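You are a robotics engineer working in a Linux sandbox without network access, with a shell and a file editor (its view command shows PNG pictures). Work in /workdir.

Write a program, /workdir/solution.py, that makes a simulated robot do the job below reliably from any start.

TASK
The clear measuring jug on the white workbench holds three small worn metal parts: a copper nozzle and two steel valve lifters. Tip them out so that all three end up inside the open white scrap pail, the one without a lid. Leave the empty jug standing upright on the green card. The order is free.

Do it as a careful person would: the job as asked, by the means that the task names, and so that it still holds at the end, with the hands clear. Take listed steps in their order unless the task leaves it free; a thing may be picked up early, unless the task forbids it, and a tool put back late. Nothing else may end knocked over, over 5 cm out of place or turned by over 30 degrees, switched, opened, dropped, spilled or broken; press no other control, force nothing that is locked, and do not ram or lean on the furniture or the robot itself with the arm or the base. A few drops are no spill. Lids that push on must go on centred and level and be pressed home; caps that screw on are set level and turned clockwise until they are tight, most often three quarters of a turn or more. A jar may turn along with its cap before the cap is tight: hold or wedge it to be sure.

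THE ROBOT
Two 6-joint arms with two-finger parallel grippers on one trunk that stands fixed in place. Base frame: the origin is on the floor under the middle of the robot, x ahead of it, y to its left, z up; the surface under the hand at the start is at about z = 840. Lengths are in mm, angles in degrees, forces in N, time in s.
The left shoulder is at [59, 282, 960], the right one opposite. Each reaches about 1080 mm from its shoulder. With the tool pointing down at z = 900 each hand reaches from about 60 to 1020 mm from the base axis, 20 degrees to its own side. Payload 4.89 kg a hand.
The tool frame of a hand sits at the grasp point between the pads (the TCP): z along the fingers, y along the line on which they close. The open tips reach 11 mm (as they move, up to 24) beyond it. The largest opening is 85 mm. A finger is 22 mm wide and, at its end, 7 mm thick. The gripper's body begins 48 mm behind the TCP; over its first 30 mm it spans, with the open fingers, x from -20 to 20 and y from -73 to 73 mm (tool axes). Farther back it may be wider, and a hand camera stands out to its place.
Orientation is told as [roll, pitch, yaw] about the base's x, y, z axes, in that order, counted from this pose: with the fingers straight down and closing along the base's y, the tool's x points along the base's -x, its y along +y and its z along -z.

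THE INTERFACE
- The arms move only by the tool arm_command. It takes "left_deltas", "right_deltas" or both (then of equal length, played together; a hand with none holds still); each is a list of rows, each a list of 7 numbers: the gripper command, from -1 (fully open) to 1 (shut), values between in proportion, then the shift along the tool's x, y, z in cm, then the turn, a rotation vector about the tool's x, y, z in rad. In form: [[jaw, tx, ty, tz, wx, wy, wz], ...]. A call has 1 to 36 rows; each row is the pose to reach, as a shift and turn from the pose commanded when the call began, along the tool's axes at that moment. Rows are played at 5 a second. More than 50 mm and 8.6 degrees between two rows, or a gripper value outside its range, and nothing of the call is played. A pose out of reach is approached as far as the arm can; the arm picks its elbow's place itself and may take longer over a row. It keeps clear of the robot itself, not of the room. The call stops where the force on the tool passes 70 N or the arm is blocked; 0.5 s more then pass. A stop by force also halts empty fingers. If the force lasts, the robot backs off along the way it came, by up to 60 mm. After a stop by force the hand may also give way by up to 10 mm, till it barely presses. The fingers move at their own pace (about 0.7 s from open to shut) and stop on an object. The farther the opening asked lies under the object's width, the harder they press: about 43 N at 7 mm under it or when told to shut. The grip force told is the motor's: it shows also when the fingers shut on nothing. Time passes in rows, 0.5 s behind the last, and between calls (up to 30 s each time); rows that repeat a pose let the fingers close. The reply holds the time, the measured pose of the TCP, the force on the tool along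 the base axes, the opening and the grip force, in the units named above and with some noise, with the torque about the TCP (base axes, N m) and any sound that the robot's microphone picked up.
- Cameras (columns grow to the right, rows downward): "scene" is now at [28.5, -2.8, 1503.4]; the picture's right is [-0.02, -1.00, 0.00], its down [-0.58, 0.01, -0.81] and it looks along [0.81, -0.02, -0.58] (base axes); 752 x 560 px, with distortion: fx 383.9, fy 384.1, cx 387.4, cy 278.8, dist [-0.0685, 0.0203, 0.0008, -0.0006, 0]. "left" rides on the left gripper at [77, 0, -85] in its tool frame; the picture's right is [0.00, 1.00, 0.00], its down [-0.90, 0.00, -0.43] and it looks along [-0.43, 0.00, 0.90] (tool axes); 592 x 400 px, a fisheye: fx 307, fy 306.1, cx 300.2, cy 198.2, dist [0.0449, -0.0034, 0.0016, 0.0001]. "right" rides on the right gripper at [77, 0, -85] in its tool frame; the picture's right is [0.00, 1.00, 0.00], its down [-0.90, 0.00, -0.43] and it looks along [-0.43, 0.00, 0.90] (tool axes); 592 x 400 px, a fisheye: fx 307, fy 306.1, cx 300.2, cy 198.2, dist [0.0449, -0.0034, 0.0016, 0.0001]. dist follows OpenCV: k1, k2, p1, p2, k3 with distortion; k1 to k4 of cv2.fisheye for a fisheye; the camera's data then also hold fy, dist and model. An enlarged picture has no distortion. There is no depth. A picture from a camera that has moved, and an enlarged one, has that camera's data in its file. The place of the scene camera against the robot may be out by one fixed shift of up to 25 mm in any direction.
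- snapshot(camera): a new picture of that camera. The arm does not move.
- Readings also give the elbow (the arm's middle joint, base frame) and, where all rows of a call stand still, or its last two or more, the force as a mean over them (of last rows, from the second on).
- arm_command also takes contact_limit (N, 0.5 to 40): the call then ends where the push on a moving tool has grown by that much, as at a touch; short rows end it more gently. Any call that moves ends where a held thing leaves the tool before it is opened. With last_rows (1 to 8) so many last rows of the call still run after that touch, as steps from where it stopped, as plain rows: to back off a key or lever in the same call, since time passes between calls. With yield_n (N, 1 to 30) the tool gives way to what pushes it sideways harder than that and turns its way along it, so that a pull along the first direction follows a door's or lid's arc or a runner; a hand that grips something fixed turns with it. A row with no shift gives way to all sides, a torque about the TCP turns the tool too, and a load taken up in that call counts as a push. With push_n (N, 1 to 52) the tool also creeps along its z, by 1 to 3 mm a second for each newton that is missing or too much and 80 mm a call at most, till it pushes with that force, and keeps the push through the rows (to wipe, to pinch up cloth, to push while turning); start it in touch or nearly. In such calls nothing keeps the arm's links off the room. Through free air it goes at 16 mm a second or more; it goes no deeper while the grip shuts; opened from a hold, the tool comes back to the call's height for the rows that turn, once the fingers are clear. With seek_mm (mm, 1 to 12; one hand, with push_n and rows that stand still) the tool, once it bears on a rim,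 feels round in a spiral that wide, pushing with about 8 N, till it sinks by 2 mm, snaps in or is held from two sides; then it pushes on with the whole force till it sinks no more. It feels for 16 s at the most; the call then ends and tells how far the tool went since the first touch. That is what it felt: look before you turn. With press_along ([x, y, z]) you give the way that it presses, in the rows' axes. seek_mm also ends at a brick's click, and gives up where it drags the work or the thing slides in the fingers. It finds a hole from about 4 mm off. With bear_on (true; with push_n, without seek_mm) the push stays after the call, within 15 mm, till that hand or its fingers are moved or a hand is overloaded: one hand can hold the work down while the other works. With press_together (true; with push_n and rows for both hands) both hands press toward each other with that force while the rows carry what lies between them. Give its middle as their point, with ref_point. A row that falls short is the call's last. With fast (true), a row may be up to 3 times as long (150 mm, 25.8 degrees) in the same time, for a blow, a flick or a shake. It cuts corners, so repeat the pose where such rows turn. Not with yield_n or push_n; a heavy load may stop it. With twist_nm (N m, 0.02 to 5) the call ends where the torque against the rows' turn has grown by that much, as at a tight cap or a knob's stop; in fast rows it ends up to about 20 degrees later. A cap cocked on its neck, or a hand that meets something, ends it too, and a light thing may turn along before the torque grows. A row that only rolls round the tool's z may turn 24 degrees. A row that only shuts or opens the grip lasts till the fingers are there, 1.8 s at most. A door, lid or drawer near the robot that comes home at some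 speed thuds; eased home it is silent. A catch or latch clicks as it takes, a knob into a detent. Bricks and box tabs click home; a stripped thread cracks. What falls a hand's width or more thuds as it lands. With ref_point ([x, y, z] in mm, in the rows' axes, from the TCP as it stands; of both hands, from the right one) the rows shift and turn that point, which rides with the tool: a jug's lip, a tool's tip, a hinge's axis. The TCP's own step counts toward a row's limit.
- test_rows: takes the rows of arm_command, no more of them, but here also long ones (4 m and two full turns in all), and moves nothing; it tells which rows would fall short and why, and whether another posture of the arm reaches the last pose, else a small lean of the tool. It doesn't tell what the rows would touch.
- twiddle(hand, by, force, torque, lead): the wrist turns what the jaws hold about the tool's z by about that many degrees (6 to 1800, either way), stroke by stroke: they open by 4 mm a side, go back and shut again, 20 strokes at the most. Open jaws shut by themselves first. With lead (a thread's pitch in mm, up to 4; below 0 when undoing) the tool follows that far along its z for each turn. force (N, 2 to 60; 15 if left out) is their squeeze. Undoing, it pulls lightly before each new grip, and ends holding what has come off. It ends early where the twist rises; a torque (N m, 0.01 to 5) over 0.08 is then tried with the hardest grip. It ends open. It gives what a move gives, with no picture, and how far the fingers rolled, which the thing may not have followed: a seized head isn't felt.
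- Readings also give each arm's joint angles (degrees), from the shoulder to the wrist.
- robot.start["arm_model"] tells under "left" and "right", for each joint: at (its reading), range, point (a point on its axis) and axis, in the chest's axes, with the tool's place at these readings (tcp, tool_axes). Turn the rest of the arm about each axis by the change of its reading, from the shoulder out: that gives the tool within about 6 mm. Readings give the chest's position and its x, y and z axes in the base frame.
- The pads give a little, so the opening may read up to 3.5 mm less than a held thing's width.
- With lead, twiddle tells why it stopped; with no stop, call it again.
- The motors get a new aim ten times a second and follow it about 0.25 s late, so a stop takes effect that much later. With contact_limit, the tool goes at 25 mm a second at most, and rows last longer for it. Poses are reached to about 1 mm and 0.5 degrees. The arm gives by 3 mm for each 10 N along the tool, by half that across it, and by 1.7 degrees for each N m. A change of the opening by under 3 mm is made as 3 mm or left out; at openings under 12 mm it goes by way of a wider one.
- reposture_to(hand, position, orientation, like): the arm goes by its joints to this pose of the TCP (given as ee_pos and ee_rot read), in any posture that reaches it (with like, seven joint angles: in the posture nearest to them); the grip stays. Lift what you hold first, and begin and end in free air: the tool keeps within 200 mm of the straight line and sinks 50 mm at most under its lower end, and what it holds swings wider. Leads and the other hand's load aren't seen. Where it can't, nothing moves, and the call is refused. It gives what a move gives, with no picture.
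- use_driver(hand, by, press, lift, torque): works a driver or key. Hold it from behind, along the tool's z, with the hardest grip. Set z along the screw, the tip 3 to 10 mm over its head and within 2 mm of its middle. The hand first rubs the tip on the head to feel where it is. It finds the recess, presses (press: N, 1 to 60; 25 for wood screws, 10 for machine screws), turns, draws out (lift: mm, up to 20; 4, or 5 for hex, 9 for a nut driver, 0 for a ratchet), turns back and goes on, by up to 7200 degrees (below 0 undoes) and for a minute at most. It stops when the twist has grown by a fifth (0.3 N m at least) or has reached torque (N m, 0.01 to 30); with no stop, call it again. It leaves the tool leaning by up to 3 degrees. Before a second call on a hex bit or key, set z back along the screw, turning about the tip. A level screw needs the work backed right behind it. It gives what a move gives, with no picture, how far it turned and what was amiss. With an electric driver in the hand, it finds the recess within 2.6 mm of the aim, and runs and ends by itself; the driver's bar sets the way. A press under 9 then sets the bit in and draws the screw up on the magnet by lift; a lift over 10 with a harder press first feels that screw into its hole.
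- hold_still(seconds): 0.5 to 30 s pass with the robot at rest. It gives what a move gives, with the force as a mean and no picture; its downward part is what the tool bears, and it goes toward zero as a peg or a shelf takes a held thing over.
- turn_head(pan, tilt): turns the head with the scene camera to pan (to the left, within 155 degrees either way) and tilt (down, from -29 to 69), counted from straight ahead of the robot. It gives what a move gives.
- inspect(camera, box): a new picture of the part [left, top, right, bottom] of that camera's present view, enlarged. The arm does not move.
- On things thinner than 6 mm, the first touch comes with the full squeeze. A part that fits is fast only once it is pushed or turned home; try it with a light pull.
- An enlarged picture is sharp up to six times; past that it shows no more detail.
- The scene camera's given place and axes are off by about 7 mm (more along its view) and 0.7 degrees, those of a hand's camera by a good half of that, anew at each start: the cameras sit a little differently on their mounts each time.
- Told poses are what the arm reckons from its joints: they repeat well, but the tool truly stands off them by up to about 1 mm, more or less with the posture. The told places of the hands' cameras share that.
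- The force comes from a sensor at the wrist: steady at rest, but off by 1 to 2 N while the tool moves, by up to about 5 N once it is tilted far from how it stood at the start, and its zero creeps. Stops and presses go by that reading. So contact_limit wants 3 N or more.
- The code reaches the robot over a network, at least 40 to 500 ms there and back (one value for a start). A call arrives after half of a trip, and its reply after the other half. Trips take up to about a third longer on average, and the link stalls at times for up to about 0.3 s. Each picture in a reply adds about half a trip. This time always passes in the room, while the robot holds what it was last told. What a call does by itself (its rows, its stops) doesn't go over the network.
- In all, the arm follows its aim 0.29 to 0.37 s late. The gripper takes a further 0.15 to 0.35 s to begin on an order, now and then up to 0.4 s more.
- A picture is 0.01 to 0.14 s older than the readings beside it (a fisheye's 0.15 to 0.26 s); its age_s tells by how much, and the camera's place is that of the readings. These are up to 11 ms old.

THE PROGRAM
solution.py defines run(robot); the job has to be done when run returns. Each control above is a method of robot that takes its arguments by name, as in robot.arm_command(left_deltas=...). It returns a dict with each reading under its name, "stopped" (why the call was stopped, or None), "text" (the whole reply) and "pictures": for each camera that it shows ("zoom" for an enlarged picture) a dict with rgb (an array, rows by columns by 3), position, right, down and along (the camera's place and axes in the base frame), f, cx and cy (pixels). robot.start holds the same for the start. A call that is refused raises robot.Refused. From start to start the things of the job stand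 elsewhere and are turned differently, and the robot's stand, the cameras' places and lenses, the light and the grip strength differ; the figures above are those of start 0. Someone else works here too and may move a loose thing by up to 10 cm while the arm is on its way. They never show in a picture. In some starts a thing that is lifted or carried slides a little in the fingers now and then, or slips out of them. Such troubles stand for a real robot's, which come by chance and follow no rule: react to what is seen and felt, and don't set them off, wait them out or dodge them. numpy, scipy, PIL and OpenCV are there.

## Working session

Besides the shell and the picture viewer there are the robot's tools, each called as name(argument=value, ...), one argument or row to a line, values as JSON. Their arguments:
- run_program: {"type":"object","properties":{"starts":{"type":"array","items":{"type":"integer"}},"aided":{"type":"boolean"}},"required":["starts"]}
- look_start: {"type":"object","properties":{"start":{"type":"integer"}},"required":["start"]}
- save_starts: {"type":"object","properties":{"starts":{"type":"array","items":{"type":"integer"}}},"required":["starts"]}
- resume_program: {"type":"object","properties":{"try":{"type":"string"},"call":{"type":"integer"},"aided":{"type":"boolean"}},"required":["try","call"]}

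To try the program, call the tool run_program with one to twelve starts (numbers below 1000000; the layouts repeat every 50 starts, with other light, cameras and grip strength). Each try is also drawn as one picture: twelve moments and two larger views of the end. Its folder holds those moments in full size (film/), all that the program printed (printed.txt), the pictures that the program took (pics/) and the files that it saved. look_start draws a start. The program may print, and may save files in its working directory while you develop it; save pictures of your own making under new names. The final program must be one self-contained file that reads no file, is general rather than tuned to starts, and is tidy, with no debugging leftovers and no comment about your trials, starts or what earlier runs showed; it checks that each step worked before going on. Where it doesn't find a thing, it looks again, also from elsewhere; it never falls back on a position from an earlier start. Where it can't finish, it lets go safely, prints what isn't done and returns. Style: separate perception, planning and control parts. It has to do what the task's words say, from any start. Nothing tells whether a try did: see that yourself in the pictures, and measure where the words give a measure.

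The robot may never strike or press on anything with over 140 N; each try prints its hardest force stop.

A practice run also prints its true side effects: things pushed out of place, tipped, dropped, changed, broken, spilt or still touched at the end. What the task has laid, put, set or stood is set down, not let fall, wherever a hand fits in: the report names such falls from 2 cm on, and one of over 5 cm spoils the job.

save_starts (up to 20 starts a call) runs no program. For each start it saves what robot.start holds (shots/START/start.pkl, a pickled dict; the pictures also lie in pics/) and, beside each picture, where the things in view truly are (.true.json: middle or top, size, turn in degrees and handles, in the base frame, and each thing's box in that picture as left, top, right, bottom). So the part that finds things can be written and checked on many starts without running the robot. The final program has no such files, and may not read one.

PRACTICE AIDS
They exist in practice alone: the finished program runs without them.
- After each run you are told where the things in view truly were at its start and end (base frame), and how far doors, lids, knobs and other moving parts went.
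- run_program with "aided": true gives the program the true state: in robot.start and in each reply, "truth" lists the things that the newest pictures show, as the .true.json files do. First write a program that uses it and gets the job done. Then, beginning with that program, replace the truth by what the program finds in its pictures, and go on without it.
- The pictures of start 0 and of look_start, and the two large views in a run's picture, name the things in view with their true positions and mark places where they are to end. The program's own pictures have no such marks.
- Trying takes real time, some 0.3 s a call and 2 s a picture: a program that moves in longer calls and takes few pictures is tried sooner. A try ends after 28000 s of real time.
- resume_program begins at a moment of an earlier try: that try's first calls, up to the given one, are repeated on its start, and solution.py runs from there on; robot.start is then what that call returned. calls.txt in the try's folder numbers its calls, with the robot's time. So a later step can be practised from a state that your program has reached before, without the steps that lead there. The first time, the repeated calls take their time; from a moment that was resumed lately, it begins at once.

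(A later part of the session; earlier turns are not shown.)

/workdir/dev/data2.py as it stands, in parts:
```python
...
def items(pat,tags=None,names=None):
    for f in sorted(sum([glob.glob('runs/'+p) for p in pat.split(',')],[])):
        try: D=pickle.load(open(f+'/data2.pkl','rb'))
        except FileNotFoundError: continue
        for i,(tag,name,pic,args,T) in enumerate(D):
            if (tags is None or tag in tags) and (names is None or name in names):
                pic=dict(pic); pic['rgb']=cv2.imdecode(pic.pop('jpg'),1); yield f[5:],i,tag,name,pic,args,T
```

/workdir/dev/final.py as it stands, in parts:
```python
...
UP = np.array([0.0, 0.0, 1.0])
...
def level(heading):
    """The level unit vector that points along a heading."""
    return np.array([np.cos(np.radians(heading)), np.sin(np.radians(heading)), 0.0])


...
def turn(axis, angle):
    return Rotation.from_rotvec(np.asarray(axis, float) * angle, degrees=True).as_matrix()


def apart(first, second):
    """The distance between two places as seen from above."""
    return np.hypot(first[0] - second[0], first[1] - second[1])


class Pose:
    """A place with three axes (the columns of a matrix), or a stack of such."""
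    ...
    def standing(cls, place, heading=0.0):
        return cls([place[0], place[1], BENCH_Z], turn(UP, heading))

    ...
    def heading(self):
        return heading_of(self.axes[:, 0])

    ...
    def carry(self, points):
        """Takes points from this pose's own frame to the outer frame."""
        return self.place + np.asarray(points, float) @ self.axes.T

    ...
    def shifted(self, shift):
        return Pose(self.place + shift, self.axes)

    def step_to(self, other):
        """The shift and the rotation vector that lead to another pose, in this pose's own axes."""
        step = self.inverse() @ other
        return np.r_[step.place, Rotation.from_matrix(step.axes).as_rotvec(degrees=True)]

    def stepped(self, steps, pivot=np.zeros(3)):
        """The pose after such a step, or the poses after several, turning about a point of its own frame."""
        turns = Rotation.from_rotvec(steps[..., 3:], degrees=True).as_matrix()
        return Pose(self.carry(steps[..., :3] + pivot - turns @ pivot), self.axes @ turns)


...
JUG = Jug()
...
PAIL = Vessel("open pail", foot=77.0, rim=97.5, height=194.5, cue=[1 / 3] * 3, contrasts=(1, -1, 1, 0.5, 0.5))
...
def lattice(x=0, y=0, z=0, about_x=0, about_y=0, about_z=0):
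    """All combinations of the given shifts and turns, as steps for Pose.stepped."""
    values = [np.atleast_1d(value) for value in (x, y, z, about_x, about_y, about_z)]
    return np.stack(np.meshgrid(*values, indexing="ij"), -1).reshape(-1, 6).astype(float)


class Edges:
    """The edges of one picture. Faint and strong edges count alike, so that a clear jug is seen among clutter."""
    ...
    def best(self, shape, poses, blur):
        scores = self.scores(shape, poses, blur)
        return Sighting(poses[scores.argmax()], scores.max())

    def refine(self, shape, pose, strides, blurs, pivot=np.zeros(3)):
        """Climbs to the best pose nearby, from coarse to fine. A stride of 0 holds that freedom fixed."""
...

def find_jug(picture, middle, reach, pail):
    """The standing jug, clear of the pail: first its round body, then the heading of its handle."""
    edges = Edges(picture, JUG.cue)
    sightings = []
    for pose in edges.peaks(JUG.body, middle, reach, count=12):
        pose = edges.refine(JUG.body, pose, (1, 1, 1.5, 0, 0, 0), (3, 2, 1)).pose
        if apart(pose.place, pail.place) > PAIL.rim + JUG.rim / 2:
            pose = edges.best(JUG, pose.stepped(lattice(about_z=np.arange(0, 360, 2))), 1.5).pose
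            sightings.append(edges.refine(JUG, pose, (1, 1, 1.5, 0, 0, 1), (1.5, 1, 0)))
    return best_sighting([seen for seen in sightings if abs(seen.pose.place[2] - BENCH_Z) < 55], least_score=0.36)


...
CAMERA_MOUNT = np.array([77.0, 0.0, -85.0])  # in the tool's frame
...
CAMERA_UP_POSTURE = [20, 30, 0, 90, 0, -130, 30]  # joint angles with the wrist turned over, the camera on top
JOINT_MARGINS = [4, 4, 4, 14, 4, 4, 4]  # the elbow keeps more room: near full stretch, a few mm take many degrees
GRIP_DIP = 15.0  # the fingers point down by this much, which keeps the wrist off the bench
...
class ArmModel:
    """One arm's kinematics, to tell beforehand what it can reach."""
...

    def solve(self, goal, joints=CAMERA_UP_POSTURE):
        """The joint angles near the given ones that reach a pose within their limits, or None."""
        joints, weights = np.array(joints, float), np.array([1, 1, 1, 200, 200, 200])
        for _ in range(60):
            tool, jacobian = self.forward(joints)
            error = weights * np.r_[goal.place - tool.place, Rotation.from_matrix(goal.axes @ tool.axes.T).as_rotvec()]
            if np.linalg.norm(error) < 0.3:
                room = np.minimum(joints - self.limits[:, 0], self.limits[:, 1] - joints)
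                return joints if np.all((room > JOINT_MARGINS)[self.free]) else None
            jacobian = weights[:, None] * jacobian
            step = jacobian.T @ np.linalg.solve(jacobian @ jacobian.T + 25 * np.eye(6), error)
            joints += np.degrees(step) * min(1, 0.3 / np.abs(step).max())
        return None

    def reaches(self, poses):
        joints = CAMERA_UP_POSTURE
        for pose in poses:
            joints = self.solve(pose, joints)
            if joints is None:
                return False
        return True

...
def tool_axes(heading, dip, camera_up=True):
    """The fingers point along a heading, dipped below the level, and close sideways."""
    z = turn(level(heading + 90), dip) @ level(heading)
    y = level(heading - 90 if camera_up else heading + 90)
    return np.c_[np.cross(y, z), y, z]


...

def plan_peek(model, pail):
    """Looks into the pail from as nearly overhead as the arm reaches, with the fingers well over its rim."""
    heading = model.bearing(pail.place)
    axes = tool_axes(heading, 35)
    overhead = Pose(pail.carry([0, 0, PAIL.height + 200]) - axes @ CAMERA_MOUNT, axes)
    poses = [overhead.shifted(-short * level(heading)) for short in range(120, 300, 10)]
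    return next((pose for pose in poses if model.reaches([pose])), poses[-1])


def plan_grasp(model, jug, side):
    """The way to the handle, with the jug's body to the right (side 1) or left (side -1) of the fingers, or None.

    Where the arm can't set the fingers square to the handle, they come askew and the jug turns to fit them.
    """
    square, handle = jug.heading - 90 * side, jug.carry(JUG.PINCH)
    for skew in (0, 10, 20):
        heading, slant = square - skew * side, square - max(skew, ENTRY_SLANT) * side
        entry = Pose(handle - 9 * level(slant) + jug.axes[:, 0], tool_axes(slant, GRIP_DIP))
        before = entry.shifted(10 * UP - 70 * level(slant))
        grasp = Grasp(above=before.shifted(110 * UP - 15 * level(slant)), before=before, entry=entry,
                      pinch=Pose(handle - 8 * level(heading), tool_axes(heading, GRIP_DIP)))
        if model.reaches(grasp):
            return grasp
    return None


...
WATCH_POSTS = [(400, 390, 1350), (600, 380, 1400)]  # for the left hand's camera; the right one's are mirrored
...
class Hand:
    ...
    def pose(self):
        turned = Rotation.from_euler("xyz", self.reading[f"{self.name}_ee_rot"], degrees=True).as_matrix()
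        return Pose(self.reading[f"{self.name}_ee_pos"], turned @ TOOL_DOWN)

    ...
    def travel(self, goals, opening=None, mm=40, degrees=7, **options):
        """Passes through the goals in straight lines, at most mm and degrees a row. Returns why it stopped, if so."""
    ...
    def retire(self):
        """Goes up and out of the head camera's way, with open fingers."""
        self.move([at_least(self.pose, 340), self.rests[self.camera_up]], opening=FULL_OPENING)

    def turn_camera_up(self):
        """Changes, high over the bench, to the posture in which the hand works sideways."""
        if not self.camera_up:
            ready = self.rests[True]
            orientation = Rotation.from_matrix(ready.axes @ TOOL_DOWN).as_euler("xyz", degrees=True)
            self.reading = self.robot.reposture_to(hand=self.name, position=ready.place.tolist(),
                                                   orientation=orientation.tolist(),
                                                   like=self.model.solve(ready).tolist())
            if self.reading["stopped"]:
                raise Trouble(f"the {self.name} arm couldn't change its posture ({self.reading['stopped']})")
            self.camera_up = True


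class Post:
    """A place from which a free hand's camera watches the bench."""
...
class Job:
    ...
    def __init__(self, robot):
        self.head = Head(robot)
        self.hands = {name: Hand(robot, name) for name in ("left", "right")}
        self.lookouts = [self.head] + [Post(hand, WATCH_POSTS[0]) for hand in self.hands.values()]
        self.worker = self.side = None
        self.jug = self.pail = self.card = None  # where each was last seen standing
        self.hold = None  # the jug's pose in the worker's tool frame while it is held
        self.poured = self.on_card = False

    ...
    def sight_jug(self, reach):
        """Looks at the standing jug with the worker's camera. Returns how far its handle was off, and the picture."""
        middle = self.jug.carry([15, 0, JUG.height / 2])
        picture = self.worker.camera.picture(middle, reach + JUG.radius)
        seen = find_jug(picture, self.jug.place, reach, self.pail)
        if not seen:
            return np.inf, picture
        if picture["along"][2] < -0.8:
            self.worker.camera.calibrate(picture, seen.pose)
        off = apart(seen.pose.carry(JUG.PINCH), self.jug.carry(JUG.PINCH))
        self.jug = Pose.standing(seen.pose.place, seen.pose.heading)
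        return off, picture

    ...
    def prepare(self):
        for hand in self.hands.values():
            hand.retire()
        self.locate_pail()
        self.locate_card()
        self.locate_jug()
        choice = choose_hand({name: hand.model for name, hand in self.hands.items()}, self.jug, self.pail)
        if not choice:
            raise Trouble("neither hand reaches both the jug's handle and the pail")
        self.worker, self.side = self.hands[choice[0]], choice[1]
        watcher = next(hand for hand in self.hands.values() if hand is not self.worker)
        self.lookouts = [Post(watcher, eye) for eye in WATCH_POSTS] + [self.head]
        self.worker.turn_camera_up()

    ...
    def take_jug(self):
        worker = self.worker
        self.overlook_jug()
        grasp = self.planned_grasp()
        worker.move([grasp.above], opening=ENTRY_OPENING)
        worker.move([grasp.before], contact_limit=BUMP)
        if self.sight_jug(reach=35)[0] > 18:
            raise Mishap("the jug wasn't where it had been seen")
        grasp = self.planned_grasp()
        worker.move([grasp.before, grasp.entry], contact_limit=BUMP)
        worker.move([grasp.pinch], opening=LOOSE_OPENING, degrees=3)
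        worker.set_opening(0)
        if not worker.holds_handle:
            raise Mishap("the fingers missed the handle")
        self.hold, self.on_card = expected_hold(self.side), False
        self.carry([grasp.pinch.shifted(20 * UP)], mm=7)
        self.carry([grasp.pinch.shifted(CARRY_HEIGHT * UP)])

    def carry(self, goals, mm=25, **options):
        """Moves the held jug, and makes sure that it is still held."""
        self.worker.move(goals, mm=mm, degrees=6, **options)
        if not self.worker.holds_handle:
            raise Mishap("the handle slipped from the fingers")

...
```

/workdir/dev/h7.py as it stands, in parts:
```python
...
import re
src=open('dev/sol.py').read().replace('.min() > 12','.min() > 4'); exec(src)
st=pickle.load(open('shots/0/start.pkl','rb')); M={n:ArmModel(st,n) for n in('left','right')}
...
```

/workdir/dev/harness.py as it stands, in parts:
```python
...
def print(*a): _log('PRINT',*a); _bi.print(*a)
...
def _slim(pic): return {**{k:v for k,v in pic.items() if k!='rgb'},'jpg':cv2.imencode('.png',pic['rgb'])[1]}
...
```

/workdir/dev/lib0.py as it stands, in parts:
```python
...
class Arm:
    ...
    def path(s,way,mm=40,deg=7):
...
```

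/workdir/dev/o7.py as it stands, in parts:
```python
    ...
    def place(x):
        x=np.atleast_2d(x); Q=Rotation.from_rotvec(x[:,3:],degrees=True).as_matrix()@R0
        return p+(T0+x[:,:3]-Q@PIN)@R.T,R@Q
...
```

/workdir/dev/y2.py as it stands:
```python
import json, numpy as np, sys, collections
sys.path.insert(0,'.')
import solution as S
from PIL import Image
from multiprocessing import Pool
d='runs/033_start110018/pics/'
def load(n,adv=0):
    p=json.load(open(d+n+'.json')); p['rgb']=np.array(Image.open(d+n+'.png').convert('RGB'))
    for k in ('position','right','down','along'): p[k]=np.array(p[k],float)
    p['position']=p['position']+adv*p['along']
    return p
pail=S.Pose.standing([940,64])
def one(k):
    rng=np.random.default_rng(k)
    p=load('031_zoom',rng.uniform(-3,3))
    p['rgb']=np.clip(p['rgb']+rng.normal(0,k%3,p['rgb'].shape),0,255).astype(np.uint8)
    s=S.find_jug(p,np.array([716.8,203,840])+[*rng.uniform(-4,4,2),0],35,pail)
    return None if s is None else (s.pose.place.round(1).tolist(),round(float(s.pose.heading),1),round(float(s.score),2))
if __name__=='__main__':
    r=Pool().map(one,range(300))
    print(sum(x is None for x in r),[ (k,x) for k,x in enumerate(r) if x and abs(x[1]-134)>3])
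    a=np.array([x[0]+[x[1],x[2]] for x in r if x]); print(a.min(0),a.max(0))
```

```bash
cd /workdir && cp dev/final.py dev/final_v1.py && python3 - <<'E'
s=open('dev/sol.py').read()
def rep(a,b):
    global s
    assert s.count(a)==1,(s.count(a),a)
    s=s.replace(a,b)
rep('''def find_jug(picture, middle, reach, pail):
    """The standing jug, clear of the pail: first its round body, then the heading of its handle."""
    edges = Edges(picture, JUG.cue)
    sightings = []
''','''def find_jug(picture, middle, reach, pail, last_seen=None):
    """The standing jug, clear of the pail: as last seen, or else by its round body and then its handle's heading."""
    edges = Edges(picture, JUG.cue)
    poses = [last_seen] if last_seen else []
''')
rep('''            pose = edges.best(JUG, pose.stepped(lattice(about_z=np.arange(0, 360, 2))), 1.5).pose
            sightings.append(edges.refine(JUG, pose, (1, 1, 1.5, 0, 0, 1), (1.5, 1, 0)))
''','''            poses.append(edges.best(JUG, pose.stepped(lattice(about_z=np.arange(0, 360, 2))), 1.5).pose)
    sightings = [edges.refine(JUG, pose, (1, 1, 1.5, 0, 0, 1), (1.5, 1, 0)) for pose in poses]
''')
rep('''find_jug(picture, self.jug.place, reach, self.pail)''','''find_jug(picture, self.jug.place, reach, self.pail, self.jug)''')
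rep('''JOINT_MARGINS =''','''FAR_POSTURE = [15, 40, 0, 50, 120, 90, 160]  # the wrist stretched out and the camera rolled nearly to the top
JOINT_MARGINS =''')
rep('''    def solve(self, goal, joints=CAMERA_UP_POSTURE):''','''    def solve(self, goal, joints):''')
rep('''    def reaches(self, poses):
        joints = CAMERA_UP_POSTURE
''','''    def reaches(self, poses, joints=CAMERA_UP_POSTURE):
''')
rep('''like=self.model.solve(ready).tolist())''','''like=self.model.solve(ready, CAMERA_UP_POSTURE).tolist())''')
a=s.index('def plan_peek'); b=s.index('def plan_grasp')
s=s[:a]+'''def plan_peek(model, pail):
    """The way to look into the pail from as nearly overhead as the arm reaches, with the fingers well over its rim.

    The hand first rolls its camera to the top. It points a little aside, as it can't roll by a full half turn.
    """
    bearing = model.bearing(pail.place)
    axes = tool_axes(bearing + 25, 45)
    overhead = Pose(pail.carry([0, 0, PAIL.height + 210]) - axes @ CAMERA_MOUNT, axes)
    poses = [overhead.shifted(-short * level(bearing)) for short in range(60, 300, 10)]
    peek = next((pose for pose in poses if model.reaches([pose], FAR_POSTURE)), poses[-1])
    rolled = peek.shifted(130 * UP - 280 * level(bearing))
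    return Pose(rolled.place, tool_axes(bearing, 45, camera_up=False)), rolled, peek


'''+s[b:]
rep('''self.worker = self.side = None''','''self.worker = self.watcher = self.side = None''')
rep('''        watcher = next(hand for hand in self.hands.values() if hand is not self.worker)
        self.lookouts = [Post(watcher, eye) for eye in WATCH_POSTS] + [self.head]''','''        self.watcher = next(hand for hand in self.hands.values() if hand is not self.worker)
        self.lookouts = [Post(self.watcher, eye) for eye in WATCH_POSTS] + [self.head]''')
rep('''        worker = self.worker
        worker.travel([plan_peek(worker.model, self.pail)])
        picture = worker.camera.picture(self.pail.carry([0, 0, PAIL.height / 2]), 170)
        worker.travel([worker.rests[True]])
''','''        watcher = self.watcher
        self.worker.retire()
        unrolled, rolled, peek = plan_peek(watcher.model, self.pail)
        watcher.travel([unrolled, rolled, peek])
        picture = watcher.camera.picture(self.pail.carry([0, 0, PAIL.height / 2]), 170)
        watcher.travel([rolled])
''')
open('dev/sol.py','w').write(s)
E
cat > dev/y4.py <<'E'
import pickle, numpy as np, sys
sys.path.insert(0,'dev')
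import sol as S
np.set_printoptions(precision=0,suppress=True,linewidth=200)
st=pickle.load(open('shots/0/start.pkl','rb'))
M={n:S.ArmModel(st,n) for n in ('left','right')}
for pail in ([1011,-7],[975,99],[940,64],[1060,-60],[850,150]):
  pail=S.Pose.standing(pail)
  for n,m in M.items():
    u,r,p=S.plan_peek(m,pail)
    j=m.solve(u,[m.bearing(pail.place),0,0,80,120,90,0]); js=[j]
    for a,b in ((u,r),(r,p)):
        for f in np.linspace(0,1,12)[1:]:
            j=m.solve(a.stepped(a.step_to(b)*f),j) if j is not None else None
        js.append(j)
    eye=p.carry(S.CAMERA_MOUNT)
    print(pail.place[:2],n,'short',round(S.apart(eye,pail.place)),p.place,r.place,*js)
E
python3 dev/y4.py
sed -e "s/sys.path.insert(0,'.')/sys.path.insert(0,'dev')/; s/import solution as S/import sol as S/; s/,35,pail)/,35,pail,S.Pose.standing(np.array([716.8,203,840])+[*rng.uniform(-4,4,2),0],134.5+rng.uniform(-2,2)))/" dev/y2.py > dev/y5.py; OMP_NUM_THREADS=1 timeout 500 python3 dev/y5.py
```

```text
[1011.   -7.] left short 290 [ 739.   78. 1130.] [ 471.  159. 1260.] [ 16. -23.   0. 112. 134.  89.  -1.] [  29.  -17.    0.  106.  129.  115. -152.] [  23.   23.    0.   85.  148.  112. -157.]
[1011.   -7.] right short 60 [ 958.  -20. 1130.] [ 689.  -98. 1260.] [ 16.   8.   0.  85. 138.  90.  -0.] [  8.   8.   0.  84. 132.  67. 155.] [ 11.  54.   0.  33. 127.  69. 158.]
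[975.  99.] left short 290 [ 696.  157. 1130.] [ 422.  212. 1260.] [ 11. -34.   0. 117. 128.  90.  -0.] [  27.  -26.    0.  112.  123.  117. -149.] [  19.   13.    0.   97.  150.  112. -156.]
[975.  99.] right short 60 [ 923.   80. 1130.] [ 664.  -25. 1260.] [ 23.  10.   0.  82. 138.  90.   0.] [ 15.  10.   0.  82. 132.  68. 156.] [ 17.  58.   0.  24. 124.  69. 158.]
[940.  64.] left short 290 [ 664.  135. 1130.] [ 392.  202. 1260.] [ 13. -37.   0. 118. 126.  90.  -0.] [  30.  -28.    0.  113.  121.  118. -148.] [  22.   11.    0.  100.  151.  113. -155.]
[940.  64.] right short 60 [ 888.   46. 1130.] [ 627.  -54. 1260.] [ 21.   4.   0.  90. 138.  90.   0.] [ 13.   3.   0.  89. 133.  67. 155.] [ 16.  47.   0.  46. 133.  69. 158.]
[1060.  -60.] left short 290 [ 791.   34. 1130.] [ 526.  125. 1260.] [ 18. -13.   0. 105. 137.  89.  -1.] [  29.   -8.    0.  100.  131.  114. -154.] [  25.   31.    0.   72.  144.  111. -157.]
[1060.  -60.] right short 70 [ 996.  -72. 1130.] [ 723. -134. 1260.] [ 13.  10.   0.  82. 138.  90.  -0.] [  5.  10.   0.  82. 132.  67. 155.] [  8.  58.   0.  24. 123.  69. 158.]
[850. 150.] left short 290 [ 569.  199. 1130.] [ 293.  245. 1260.] [  9. -54.   0. 121. 112.  90.  -0.] [  37.  -41.    0.  116.  107.  124. -137.] [  20.   -4.    0.  115.  151.  114. -153.]
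[850. 150.] right short 60 [ 800.  127. 1130.] [ 552.   -4. 1260.] [ 28.  -0.   0.  94. 139.  90.   0.] [ 20.  -1.   0.  94. 133.  67. 155.] [ 23.  41.   0.  55. 137.  69. 158.]
0 []
[7.172e+02 2.003e+02 8.348e+02 1.333e+02 5.200e-01] [7.227e+02 2.030e+02 8.392e+02 1.348e+02 5.800e-01]
```

```bash
cd /workdir && sed -i 's/axes = tool_axes(bearing + 25, 45)/axes = tool_axes(bearing - 25 * np.sign(model.shoulder[1]), 45)/' dev/sol.py && python3 dev/y4.py && python3 - <<'E'
h=open('/workdir/dev/harness.py').read()
h+='''
_pp=pail_shows_parts
def pail_shows_parts(picture,pail):
    _pk.dump((_slim(picture),pail.place,pail.axes,dict(_T)),open('peek.pkl','wb')); return _pp(picture,pail)
'''
open('/workdir/solution.py','w').write(open('/workdir/dev/sol.py').read()+h)
E
python3 -c "import ast;ast.parse(open('/workdir/solution.py').read())"
```

```text
[1011.   -7.] left short 60 [ 958.    7. 1130.] [ 690.   88. 1260.] [ 17.   9.   0.  84. 138.  90.   0.] [  9.   8.   0.  84. 132.  68. 156.] [ 12.  55.   0.  30. 126.  69. 158.]
[1011.   -7.] right short 60 [ 958.  -20. 1130.] [ 689.  -98. 1260.] [ 16.   8.   0.  85. 138.  90.  -0.] [  8.   8.   0.  84. 132.  67. 155.] [ 11.  54.   0.  33. 127.  69. 158.]
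[975.  99.] left short 60 [ 921.  107. 1130.] [ 646.  162. 1260.] [ 12.  -1.   0.  94. 139.  90.   0.] [  3.  -2.   0.  94. 132.  67. 155.] [  6.  41.   0.  56. 138.  69. 158.]
[975.  99.] right short 60 [ 923.   80. 1130.] [ 664.  -25. 1260.] [ 23.  10.   0.  82. 138.  90.   0.] [ 15.  10.   0.  82. 132.  68. 156.] [ 17.  58.   0.  24. 124.  69. 158.]
[940.  64.] left short 60 [ 886.   75. 1130.] [ 614.  142. 1260.] [ 14.  -4.   0.  97. 138.  90.   0.] [  5.  -5.   0.  97. 132.  67. 154.] [  8.  37.   0.  62. 140.  69. 157.]
[940.  64.] right short 60 [ 888.   46. 1130.] [ 627.  -54. 1260.] [ 21.   4.   0.  90. 138.  90.   0.] [ 13.   3.   0.  89. 133.  67. 155.] [ 16.  47.   0.  46. 133.  69. 158.]
[1060.  -60.] left short 110 [ 960.  -28. 1130.] [ 695.   62. 1260.] [ 19.  11.   0.  81. 137.  90.  -0.] [ 11.  11.   0.  81. 132.  68. 156.] [ 14.  61.   0.  19. 121.  69. 158.]
[1060.  -60.] right short 70 [ 996.  -72. 1130.] [ 723. -134. 1260.] [ 13.  10.   0.  82. 138.  90.  -0.] [  5.  10.   0.  82. 132.  67. 155.] [  8.  58.   0.  24. 123.  69. 158.]
[850. 150.] left short 60 [ 795.  157. 1130.] [ 519.  203. 1260.] [ 10. -20.   0. 110. 135.  91.   1.] [ -2. -22.   0. 110. 127.  65. 152.] [  3.  21.   0.  87. 148.  68. 157.]
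[850. 150.] right short 60 [ 800.  127. 1130.] [ 552.   -4. 1260.] [ 28.  -0.   0.  94. 139.  90.   0.] [ 20.  -1.   0.  94. 133.  67. 155.] [ 23.  41.   0.  55. 137.  69. 158.]
```

run_program(
  starts=[70043,60012,120044,110018,301,302,303,304,305,306,307,308],
  aided=true,
)

```text
start 70043: the program ran to its end; ended at 136 s after 87 calls; force stops 0; side effects: none; picture: runs/034_start70043/film.png
truly, at the start (base frame, mm): torch nozzle middle [785.0, 99.0, 870.0], turned -45.0 degrees; white scrap pail middle [1011.0, -7.0, 937.0], turned -117.0 degrees; valve lifter middle [772.0, 147.0, 869.0], turned -45.0 degrees; valve lifter middle [815.0, 133.0, 869.0], turned -45.0 degrees; measuring jug middle [782.0, 138.0, 912.0], turned 135.0 degrees; green parts card middle [774.0, -24.0, 840.0], turned -53.0 degrees
truly, at the end (base frame, mm): torch nozzle middle [1077.0, -33.0, 870.0], turned -6.0 degrees; white scrap pail middle [1018.0, -21.0, 937.0], turned -119.0 degrees; valve lifter middle [992.0, -65.0, 853.0], turned 36.0 degrees; valve lifter middle [992.0, 12.0, 853.0], turned 27.0 degrees; measuring jug middle [767.0, -16.0, 913.0], turned 125.0 degrees; green parts card middle [774.0, -24.0, 840.0], turned -53.0 degrees; black bottle cap middle [927.0, 312.0, 1152.0], turned -82.0 degrees; cola bottle middle [927.0, 312.0, 992.0], turned -82.0 degrees
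Done: the jug stands empty on the card.

start 60012: the program ran to its end; ended at 122 s after 81 calls; force stops 0; side effects: none; picture: runs/034_start60012/film.png
truly, at the start (base frame, mm): torch nozzle middle [749.0, 135.0, 870.0], turned -45.0 degrees; white scrap pail middle [975.0, 29.0, 937.0], turned -117.0 degrees; valve lifter middle [737.0, 183.0, 869.0], turned -45.0 degrees; valve lifter middle [779.0, 169.0, 869.0], turned -45.0 degrees; measuring jug middle [746.0, 173.0, 912.0], turned 135.0 degrees; green parts card middle [536.0, -17.0, 840.0], turned -141.0 degrees
truly, at the end (base frame, mm): torch nozzle middle [970.0, -3.0, 852.0], turned 126.0 degrees; white scrap pail middle [971.0, 15.0, 937.0], turned -118.0 degrees; valve lifter middle [1025.0, 9.0, 853.0], turned -16.0 degrees; valve lifter middle [986.0, 35.0, 853.0], turned 67.0 degrees; measuring jug middle [537.0, -15.0, 913.0], turned 74.0 degrees; green parts card middle [536.0, -17.0, 840.0], turned -141.0 degrees; black bottle cap middle [891.0, 347.0, 1152.0], turned -82.0 degrees
truly, parts that move: engine fan turns from 0 (shut) to 360 (open) degrees: -0 at the start, -0 to -0 on the way, -0 at the end
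Done: the jug stands empty on the card.

start 120044: the program ran to its end; ended at 143 s after 81 calls; force stops 0; side effects: none; picture: runs/034_start120044/film.png
truly, at the start (base frame, mm): torch nozzle middle [714.0, 170.0, 870.0], turned -45.0 degrees; white scrap pail middle [940.0, 64.0, 937.0], turned -117.0 degrees; valve lifter middle [701.0, 218.0, 869.0], turned -45.0 degrees; valve lifter middle [744.0, 204.0, 869.0], turned -45.0 degrees; measuring jug middle [711.0, 208.0, 912.0], turned 135.0 degrees; green parts card middle [631.0, -60.0, 840.0], turned -99.0 degrees
truly, at the end (base frame, mm): torch nozzle middle [917.0, 102.0, 852.0], turned -122.0 degrees; white scrap pail middle [939.0, 62.0, 937.0], turned -117.0 degrees; valve lifter middle [908.0, 6.0, 868.0], turned 24.0 degrees; valve lifter middle [960.0, 7.0, 853.0], turned -69.0 degrees; measuring jug middle [631.0, -54.0, 913.0], turned 74.0 degrees; green parts card middle [631.0, -60.0, 840.0], turned -99.0 degrees; black bottle cap middle [856.0, 382.0, 1152.0], turned -82.0 degrees; cola bottle middle [856.0, 382.0, 992.0], turned -82.0 degrees
truly, parts that move: first aid cabinet door turns from 0 (shut) to 105 (open) degrees: 0 at the start, 0 to 0 on the way, 0 at the end; engine fan turns from 0 (shut) to 360 (open) degrees: -0 at the start, -0 to -0 on the way, -0 at the end
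Done: the jug stands empty on the card.

start 110018: the program ran to its end; ended at 125 s after 81 calls; force stops 0; side effects: none; picture: runs/034_start110018/film.png
truly, at the start (base frame, mm): torch nozzle middle [714.0, 170.0, 870.0], turned -45.0 degrees; white scrap pail middle [940.0, 64.0, 937.0], turned -117.0 degrees; valve lifter middle [701.0, 218.0, 869.0], turned -45.0 degrees; valve lifter middle [744.0, 204.0, 869.0], turned -45.0 degrees; measuring jug middle [711.0, 208.0, 912.0], turned 135.0 degrees; green parts card middle [731.0, 11.0, 840.0], turned -53.0 degrees
truly, at the end (base frame, mm): torch nozzle middle [893.0, 27.0, 852.0], turned -174.0 degrees; white scrap pail middle [933.0, 39.0, 937.0], turned -119.0 degrees; valve lifter middle [934.0, 53.0, 853.0], turned 146.0 degrees; valve lifter middle [980.0, 52.0, 853.0], turned 163.0 degrees; measuring jug middle [731.0, 17.0, 913.0], turned 75.0 degrees; green parts card middle [731.0, 11.0, 840.0], turned -53.0 degrees; black bottle cap middle [856.0, 382.0, 1152.0], turned -82.0 degrees; cola bottle middle [856.0, 382.0, 992.0], turned -82.0 degrees
truly, parts that move: first aid cabinet door turns from 0 (shut) to 105 (open) degrees: 0 at the start, 0 to 0 on the way, 0 at the end
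Done: the jug stands empty on the card.

start 301: the program ran to its end; ended at 126 s after 84 calls; force stops 0; side effects: none; picture: runs/034_start301/film.png
truly, at the start (base frame, mm): torch nozzle middle [714.0, 170.0, 870.0], turned -45.0 degrees; white scrap pail middle [940.0, 64.0, 937.0], turned -117.0 degrees; valve lifter middle [701.0, 218.0, 869.0], turned -45.0 degrees; valve lifter middle [744.0, 204.0, 869.0], turned -45.0 degrees; measuring jug middle [711.0, 208.0, 912.0], turned 135.0 degrees; green parts card middle [536.0, -1.0, 840.0], turned 5.0 degrees
truly, at the end (base frame, mm): torch nozzle middle [914.0, 20.0, 852.0], turned 76.0 degrees; white scrap pail middle [934.0, 49.0, 937.0], turned -115.0 degrees; valve lifter middle [951.0, 54.0, 853.0], turned 161.0 degrees; valve lifter middle [912.0, 53.0, 853.0], turned -110.0 degrees; measuring jug middle [540.0, 7.0, 913.0], turned 77.0 degrees; green parts card middle [536.0, -2.0, 840.0], turned 5.0 degrees; black bottle cap middle [856.0, 382.0, 1152.0], turned -82.0 degrees; cola bottle middle [856.0, 382.0, 992.0], turned -82.0 degrees
truly, parts that move: first aid cabinet door turns from 0 (shut) to 105 (open) degrees: 0 at the start, 0 to 0 on the way, 0 at the end; engine fan turns from 0 (shut) to 360 (open) degrees: -0 at the start, -0 to -0 on the way, -0 at the end
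Done: the jug stands empty on the card.

start 302: the program ran to its end; ended at 123 s after 81 calls; force stops 0; side effects: none; picture: runs/034_start302/film.png
truly, at the start (base frame, mm): torch nozzle middle [714.0, 170.0, 870.0], turned -45.0 degrees; white scrap pail middle [940.0, 64.0, 937.0], turned -117.0 degrees; valve lifter middle [701.0, 218.0, 869.0], turned -45.0 degrees; valve lifter middle [744.0, 204.0, 869.0], turned -45.0 degrees; measuring jug middle [711.0, 209.0, 912.0], turned 135.0 degrees; green parts card middle [675.0, -39.0, 840.0], turned 64.0 degrees
truly, at the end (base frame, mm): torch nozzle middle [895.0, 66.0, 852.0], turned 68.0 degrees; white scrap pail middle [938.0, 58.0, 937.0], turned -115.0 degrees; valve lifter middle [913.0, 98.0, 853.0], turned -111.0 degrees; valve lifter middle [905.0, 15.0, 853.0], turned 59.0 degrees; measuring jug middle [677.0, -28.0, 913.0], turned 90.0 degrees; green parts card middle [675.0, -39.0, 840.0], turned 64.0 degrees; black bottle cap middle [856.0, 382.0, 1152.0], turned -82.0 degrees; cola bottle middle [856.0, 382.0, 992.0], turned -82.0 degrees
truly, parts that move: first aid cabinet door turns from 0 (shut) to 105 (open) degrees: 0 at the start, 0 to 0 on the way, 0 at the end
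Done: the jug stands empty on the card.

start 303: the program ran to its end; ended at 131 s after 87 calls; force stops 0; side effects: none; picture: runs/034_start303/film.png
truly, at the start (base frame, mm): torch nozzle middle [714.0, 170.0, 870.0], turned -45.0 degrees; white scrap pail middle [940.0, 64.0, 937.0], turned -117.0 degrees; valve lifter middle [701.0, 218.0, 869.0], turned -45.0 degrees; valve lifter middle [744.0, 204.0, 869.0], turned -45.0 degrees; measuring jug middle [711.0, 209.0, 912.0], turned 135.0 degrees; green parts card middle [575.0, -92.0, 840.0], turned 74.0 degrees
truly, at the end (base frame, mm): torch nozzle middle [981.0, 26.0, 852.0], turned -145.0 degrees; white scrap pail middle [947.0, 40.0, 937.0], turned -116.0 degrees; valve lifter middle [952.0, 4.0, 853.0], turned 29.0 degrees; valve lifter middle [906.0, 25.0, 853.0], turned -166.0 degrees; measuring jug middle [577.0, -85.0, 913.0], turned 71.0 degrees; green parts card middle [575.0, -92.0, 840.0], turned 74.0 degrees; black bottle cap middle [856.0, 382.0, 1152.0], turned -82.0 degrees; cola bottle middle [856.0, 382.0, 992.0], turned -82.0 degrees
truly, parts that move: first aid cabinet door turns from 0 (shut) to 105 (open) degrees: 0 at the start, 0 to 0 on the way, 0 at the end; engine fan turns from 0 (shut) to 360 (open) degrees: -0 at the start, -0 to -0 on the way, -0 at the end
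Done: the jug stands empty on the card.

start 304: the program ran to its end; ended at 135 s after 81 calls; force stops 0; side effects: none; picture: runs/034_start304/film.png
truly, at the start (base frame, mm): torch nozzle middle [750.0, 134.0, 870.0], turned -45.0 degrees; white scrap pail middle [975.0, 28.0, 937.0], turned -117.0 degrees; valve lifter middle [737.0, 182.0, 869.0], turned -45.0 degrees; valve lifter middle [779.0, 168.0, 869.0], turned -45.0 degrees; measuring jug middle [746.0, 173.0, 912.0], turned 135.0 degrees; green parts card middle [558.0, 60.0, 840.0], turned 79.0 degrees; black bottle cap middle [892.0, 347.0, 1152.0], turned -82.0 degrees
truly, at the end (base frame, mm): torch nozzle middle [972.0, 69.0, 852.0], turned 103.0 degrees; white scrap pail middle [969.0, 27.0, 937.0], turned -120.0 degrees; valve lifter middle [972.0, 21.0, 853.0], turned -175.0 degrees; valve lifter middle [1026.0, 27.0, 853.0], turned 176.0 degrees; measuring jug middle [560.0, 69.0, 913.0], turned 82.0 degrees; green parts card middle [558.0, 60.0, 840.0], turned 79.0 degrees; black bottle cap middle [892.0, 347.0, 1152.0], turned -82.0 degrees
truly, parts that move: engine fan turns from 0 (shut) to 360 (open) degrees: -0 at the start, -0 to -0 on the way, -0 at the end
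Done: the jug stands empty on the card.

start 305: the program ran to its end; ended at 119 s after 82 calls; force stops 0; side effects: none; picture: runs/034_start305/film.png
truly, at the start (base frame, mm): torch nozzle middle [785.0, 170.0, 870.0], turned -45.0 degrees; white scrap pail middle [1011.0, 64.0, 937.0], turned -117.0 degrees; valve lifter middle [772.0, 218.0, 869.0], turned -45.0 degrees; valve lifter middle [815.0, 204.0, 869.0], turned -45.0 degrees; measuring jug middle [782.0, 209.0, 912.0], turned 135.0 degrees; green parts card middle [573.0, 43.0, 840.0], turned 60.0 degrees
truly, at the end (base frame, mm): torch nozzle middle [1001.0, 94.0, 852.0], turned 59.0 degrees; white scrap pail middle [1009.0, 50.0, 937.0], turned -120.0 degrees; valve lifter middle [987.0, 7.0, 853.0], turned -64.0 degrees; valve lifter middle [1049.0, 91.0, 853.0], turned 43.0 degrees; measuring jug middle [576.0, 43.0, 913.0], turned 83.0 degrees; green parts card middle [573.0, 43.0, 840.0], turned 60.0 degrees; black bottle cap middle [927.0, 382.0, 1152.0], turned -82.0 degrees
Done: the jug stands empty on the card.

start 306: the program ran to its end; ended at 127 s after 81 calls; force stops 0; side effects: none; picture: runs/034_start306/film.png
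truly, at the start (base frame, mm): torch nozzle middle [714.0, 170.0, 870.0], turned -45.0 degrees; white scrap pail middle [940.0, 64.0, 937.0], turned -117.0 degrees; valve lifter middle [701.0, 218.0, 869.0], turned -45.0 degrees; valve lifter middle [744.0, 204.0, 869.0], turned -45.0 degrees; measuring jug middle [711.0, 208.0, 912.0], turned 135.0 degrees; green parts card middle [500.0, 76.0, 840.0], turned 57.0 degrees; black bottle cap middle [856.0, 382.0, 1152.0], turned -82.0 degrees
truly, at the end (base frame, mm): torch nozzle middle [930.0, 76.0, 852.0], turned 85.0 degrees; white scrap pail middle [941.0, 44.0, 937.0], turned -114.0 degrees; valve lifter middle [953.0, 4.0, 853.0], turned -47.0 degrees; valve lifter middle [985.0, 65.0, 853.0], turned 147.0 degrees; measuring jug middle [499.0, 90.0, 913.0], turned 77.0 degrees; green parts card middle [500.0, 76.0, 840.0], turned 57.0 degrees; black bottle cap middle [856.0, 382.0, 1152.0], turned -82.0 degrees; cola bottle middle [856.0, 382.0, 992.0], turned -82.0 degrees
truly, parts that move: first aid cabinet door turns from 0 (shut) to 105 (open) degrees: 0 at the start, 0 to 0 on the way, 0 at the end
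Done: the jug stands empty on the card.

start 307: the program ran to its end; ended at 138 s after 81 calls; force stops 0; side effects: none; picture: runs/034_start307/film.png
truly, at the start (base frame, mm): torch nozzle middle [750.0, 205.0, 870.0], turned -45.0 degrees; white scrap pail middle [975.0, 99.0, 937.0], turned -117.0 degrees; valve lifter middle [737.0, 253.0, 869.0], turned -45.0 degrees; valve lifter middle [779.0, 239.0, 869.0], turned -45.0 degrees; measuring jug middle [746.0, 244.0, 912.0], turned 135.0 degrees; green parts card middle [786.0, 57.0, 840.0], turned 43.0 degrees
truly, at the end (base frame, mm): torch nozzle middle [941.0, 111.0, 852.0], turned -28.0 degrees; white scrap pail middle [975.0, 79.0, 937.0], turned -114.0 degrees; valve lifter middle [952.0, 38.0, 853.0], turned -28.0 degrees; valve lifter middle [1027.0, 90.0, 853.0], turned -145.0 degrees; measuring jug middle [786.0, 67.0, 913.0], turned 86.0 degrees; green parts card middle [786.0, 57.0, 840.0], turned 43.0 degrees; black bottle cap middle [892.0, 417.0, 1152.0], turned -82.0 degrees
truly, parts that move: first aid cabinet door turns from 0 (shut) to 105 (open) degrees: 0 at the start, 0 to 0 on the way, 0 at the end
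Done: the jug stands empty on the card.

start 308: the program ran to its end; ended at 151 s after 81 calls; force stops 0; side effects: none; picture: runs/034_start308/film.png
truly, at the start (base frame, mm): torch nozzle middle [714.0, 170.0, 870.0], turned -45.0 degrees; white scrap pail middle [940.0, 64.0, 937.0], turned -117.0 degrees; valve lifter middle [701.0, 218.0, 869.0], turned -45.0 degrees; valve lifter middle [744.0, 204.0, 869.0], turned -45.0 degrees; measuring jug middle [711.0, 209.0, 912.0], turned 135.0 degrees; green parts card middle [617.0, -20.0, 840.0], turned -178.0 degrees
truly, at the end (base frame, mm): torch nozzle middle [978.0, 62.0, 852.0], turned 6.0 degrees; white scrap pail middle [938.0, 58.0, 937.0], turned -118.0 degrees; valve lifter middle [950.0, 111.0, 853.0], turned 73.0 degrees; valve lifter middle [936.0, 10.0, 853.0], turned 46.0 degrees; measuring jug middle [619.0, -12.0, 913.0], turned 77.0 degrees; green parts card middle [617.0, -20.0, 840.0], turned -178.0 degrees; black bottle cap middle [856.0, 382.0, 1152.0], turned -82.0 degrees; cola bottle middle [856.0, 382.0, 992.0], turned -82.0 degrees
truly, parts that move: first aid cabinet door turns from 0 (shut) to 105 (open) degrees: 0 at the start, 0 to 0 on the way, 0 at the end; engine fan turns from 0 (shut) to 360 (open) degrees: -0 at the start, -0 to -0 on the way, -0 at the end
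Done: the jug stands empty on the card.
```

```bash
cd /workdir && cp dev/final.py solution.py && cat > dev/y6.py <<'E'
import pickle, numpy as np, sys, glob, cv2
sys.path.insert(0,'dev')
import sol as S
from PIL import Image, ImageDraw
fs=sorted(glob.glob('runs/*/peek.pkl'))[-12:]
out=Image.new('RGB',(4*400,3*400))
for k,f in enumerate(fs):
    p,place,axes,T=pickle.load(open(f,'rb')); rgb=cv2.imdecode(p['jpg'],1)
    im=Image.fromarray(rgb); sc=400/max(im.size); im=im.resize((int(im.width*sc),int(im.height*sc)),Image.LANCZOS)
    ImageDraw.Draw(im).text((5,5),f.split('/')[1],fill='yellow'); out.paste(im,((k%4)*400,(k//4)*400))
out.save('v/peeks.png')
E
python3 dev/y6.py; grep -h -A4 check_pail runs/034_*/log.txt | grep -E "find_pail|spot|\.\."
```

```text
   find_pail NONE   (0.1s)
   spot 1.03 area 18601
   find_pail NONE   (0.1s)
   spot 1.19 area 18601
   find_pail NONE   (0.1s)
   spot 1.37 area 18601
   find_pail NONE   (0.1s)
   spot 1.40 area 18601
   find_pail NONE   (0.1s)
   spot 1.27 area 18601
   find_pail NONE   (0.2s)
   spot 1.13 area 18601
   find_pail NONE   (0.1s)
   spot 1.21 area 18601
   find_pail NONE   (0.1s)
   spot 1.10 area 18601
   find_pail NONE   (0.2s)
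   spot 1.07 area 18601
   find_pail NONE   (0.2s)
   spot 1.28 area 18601
   find_pail NONE   (0.1s)
   spot 1.25 area 18601
   find_pail NONE   (0.2s)
   spot 1.25 area 18601
```

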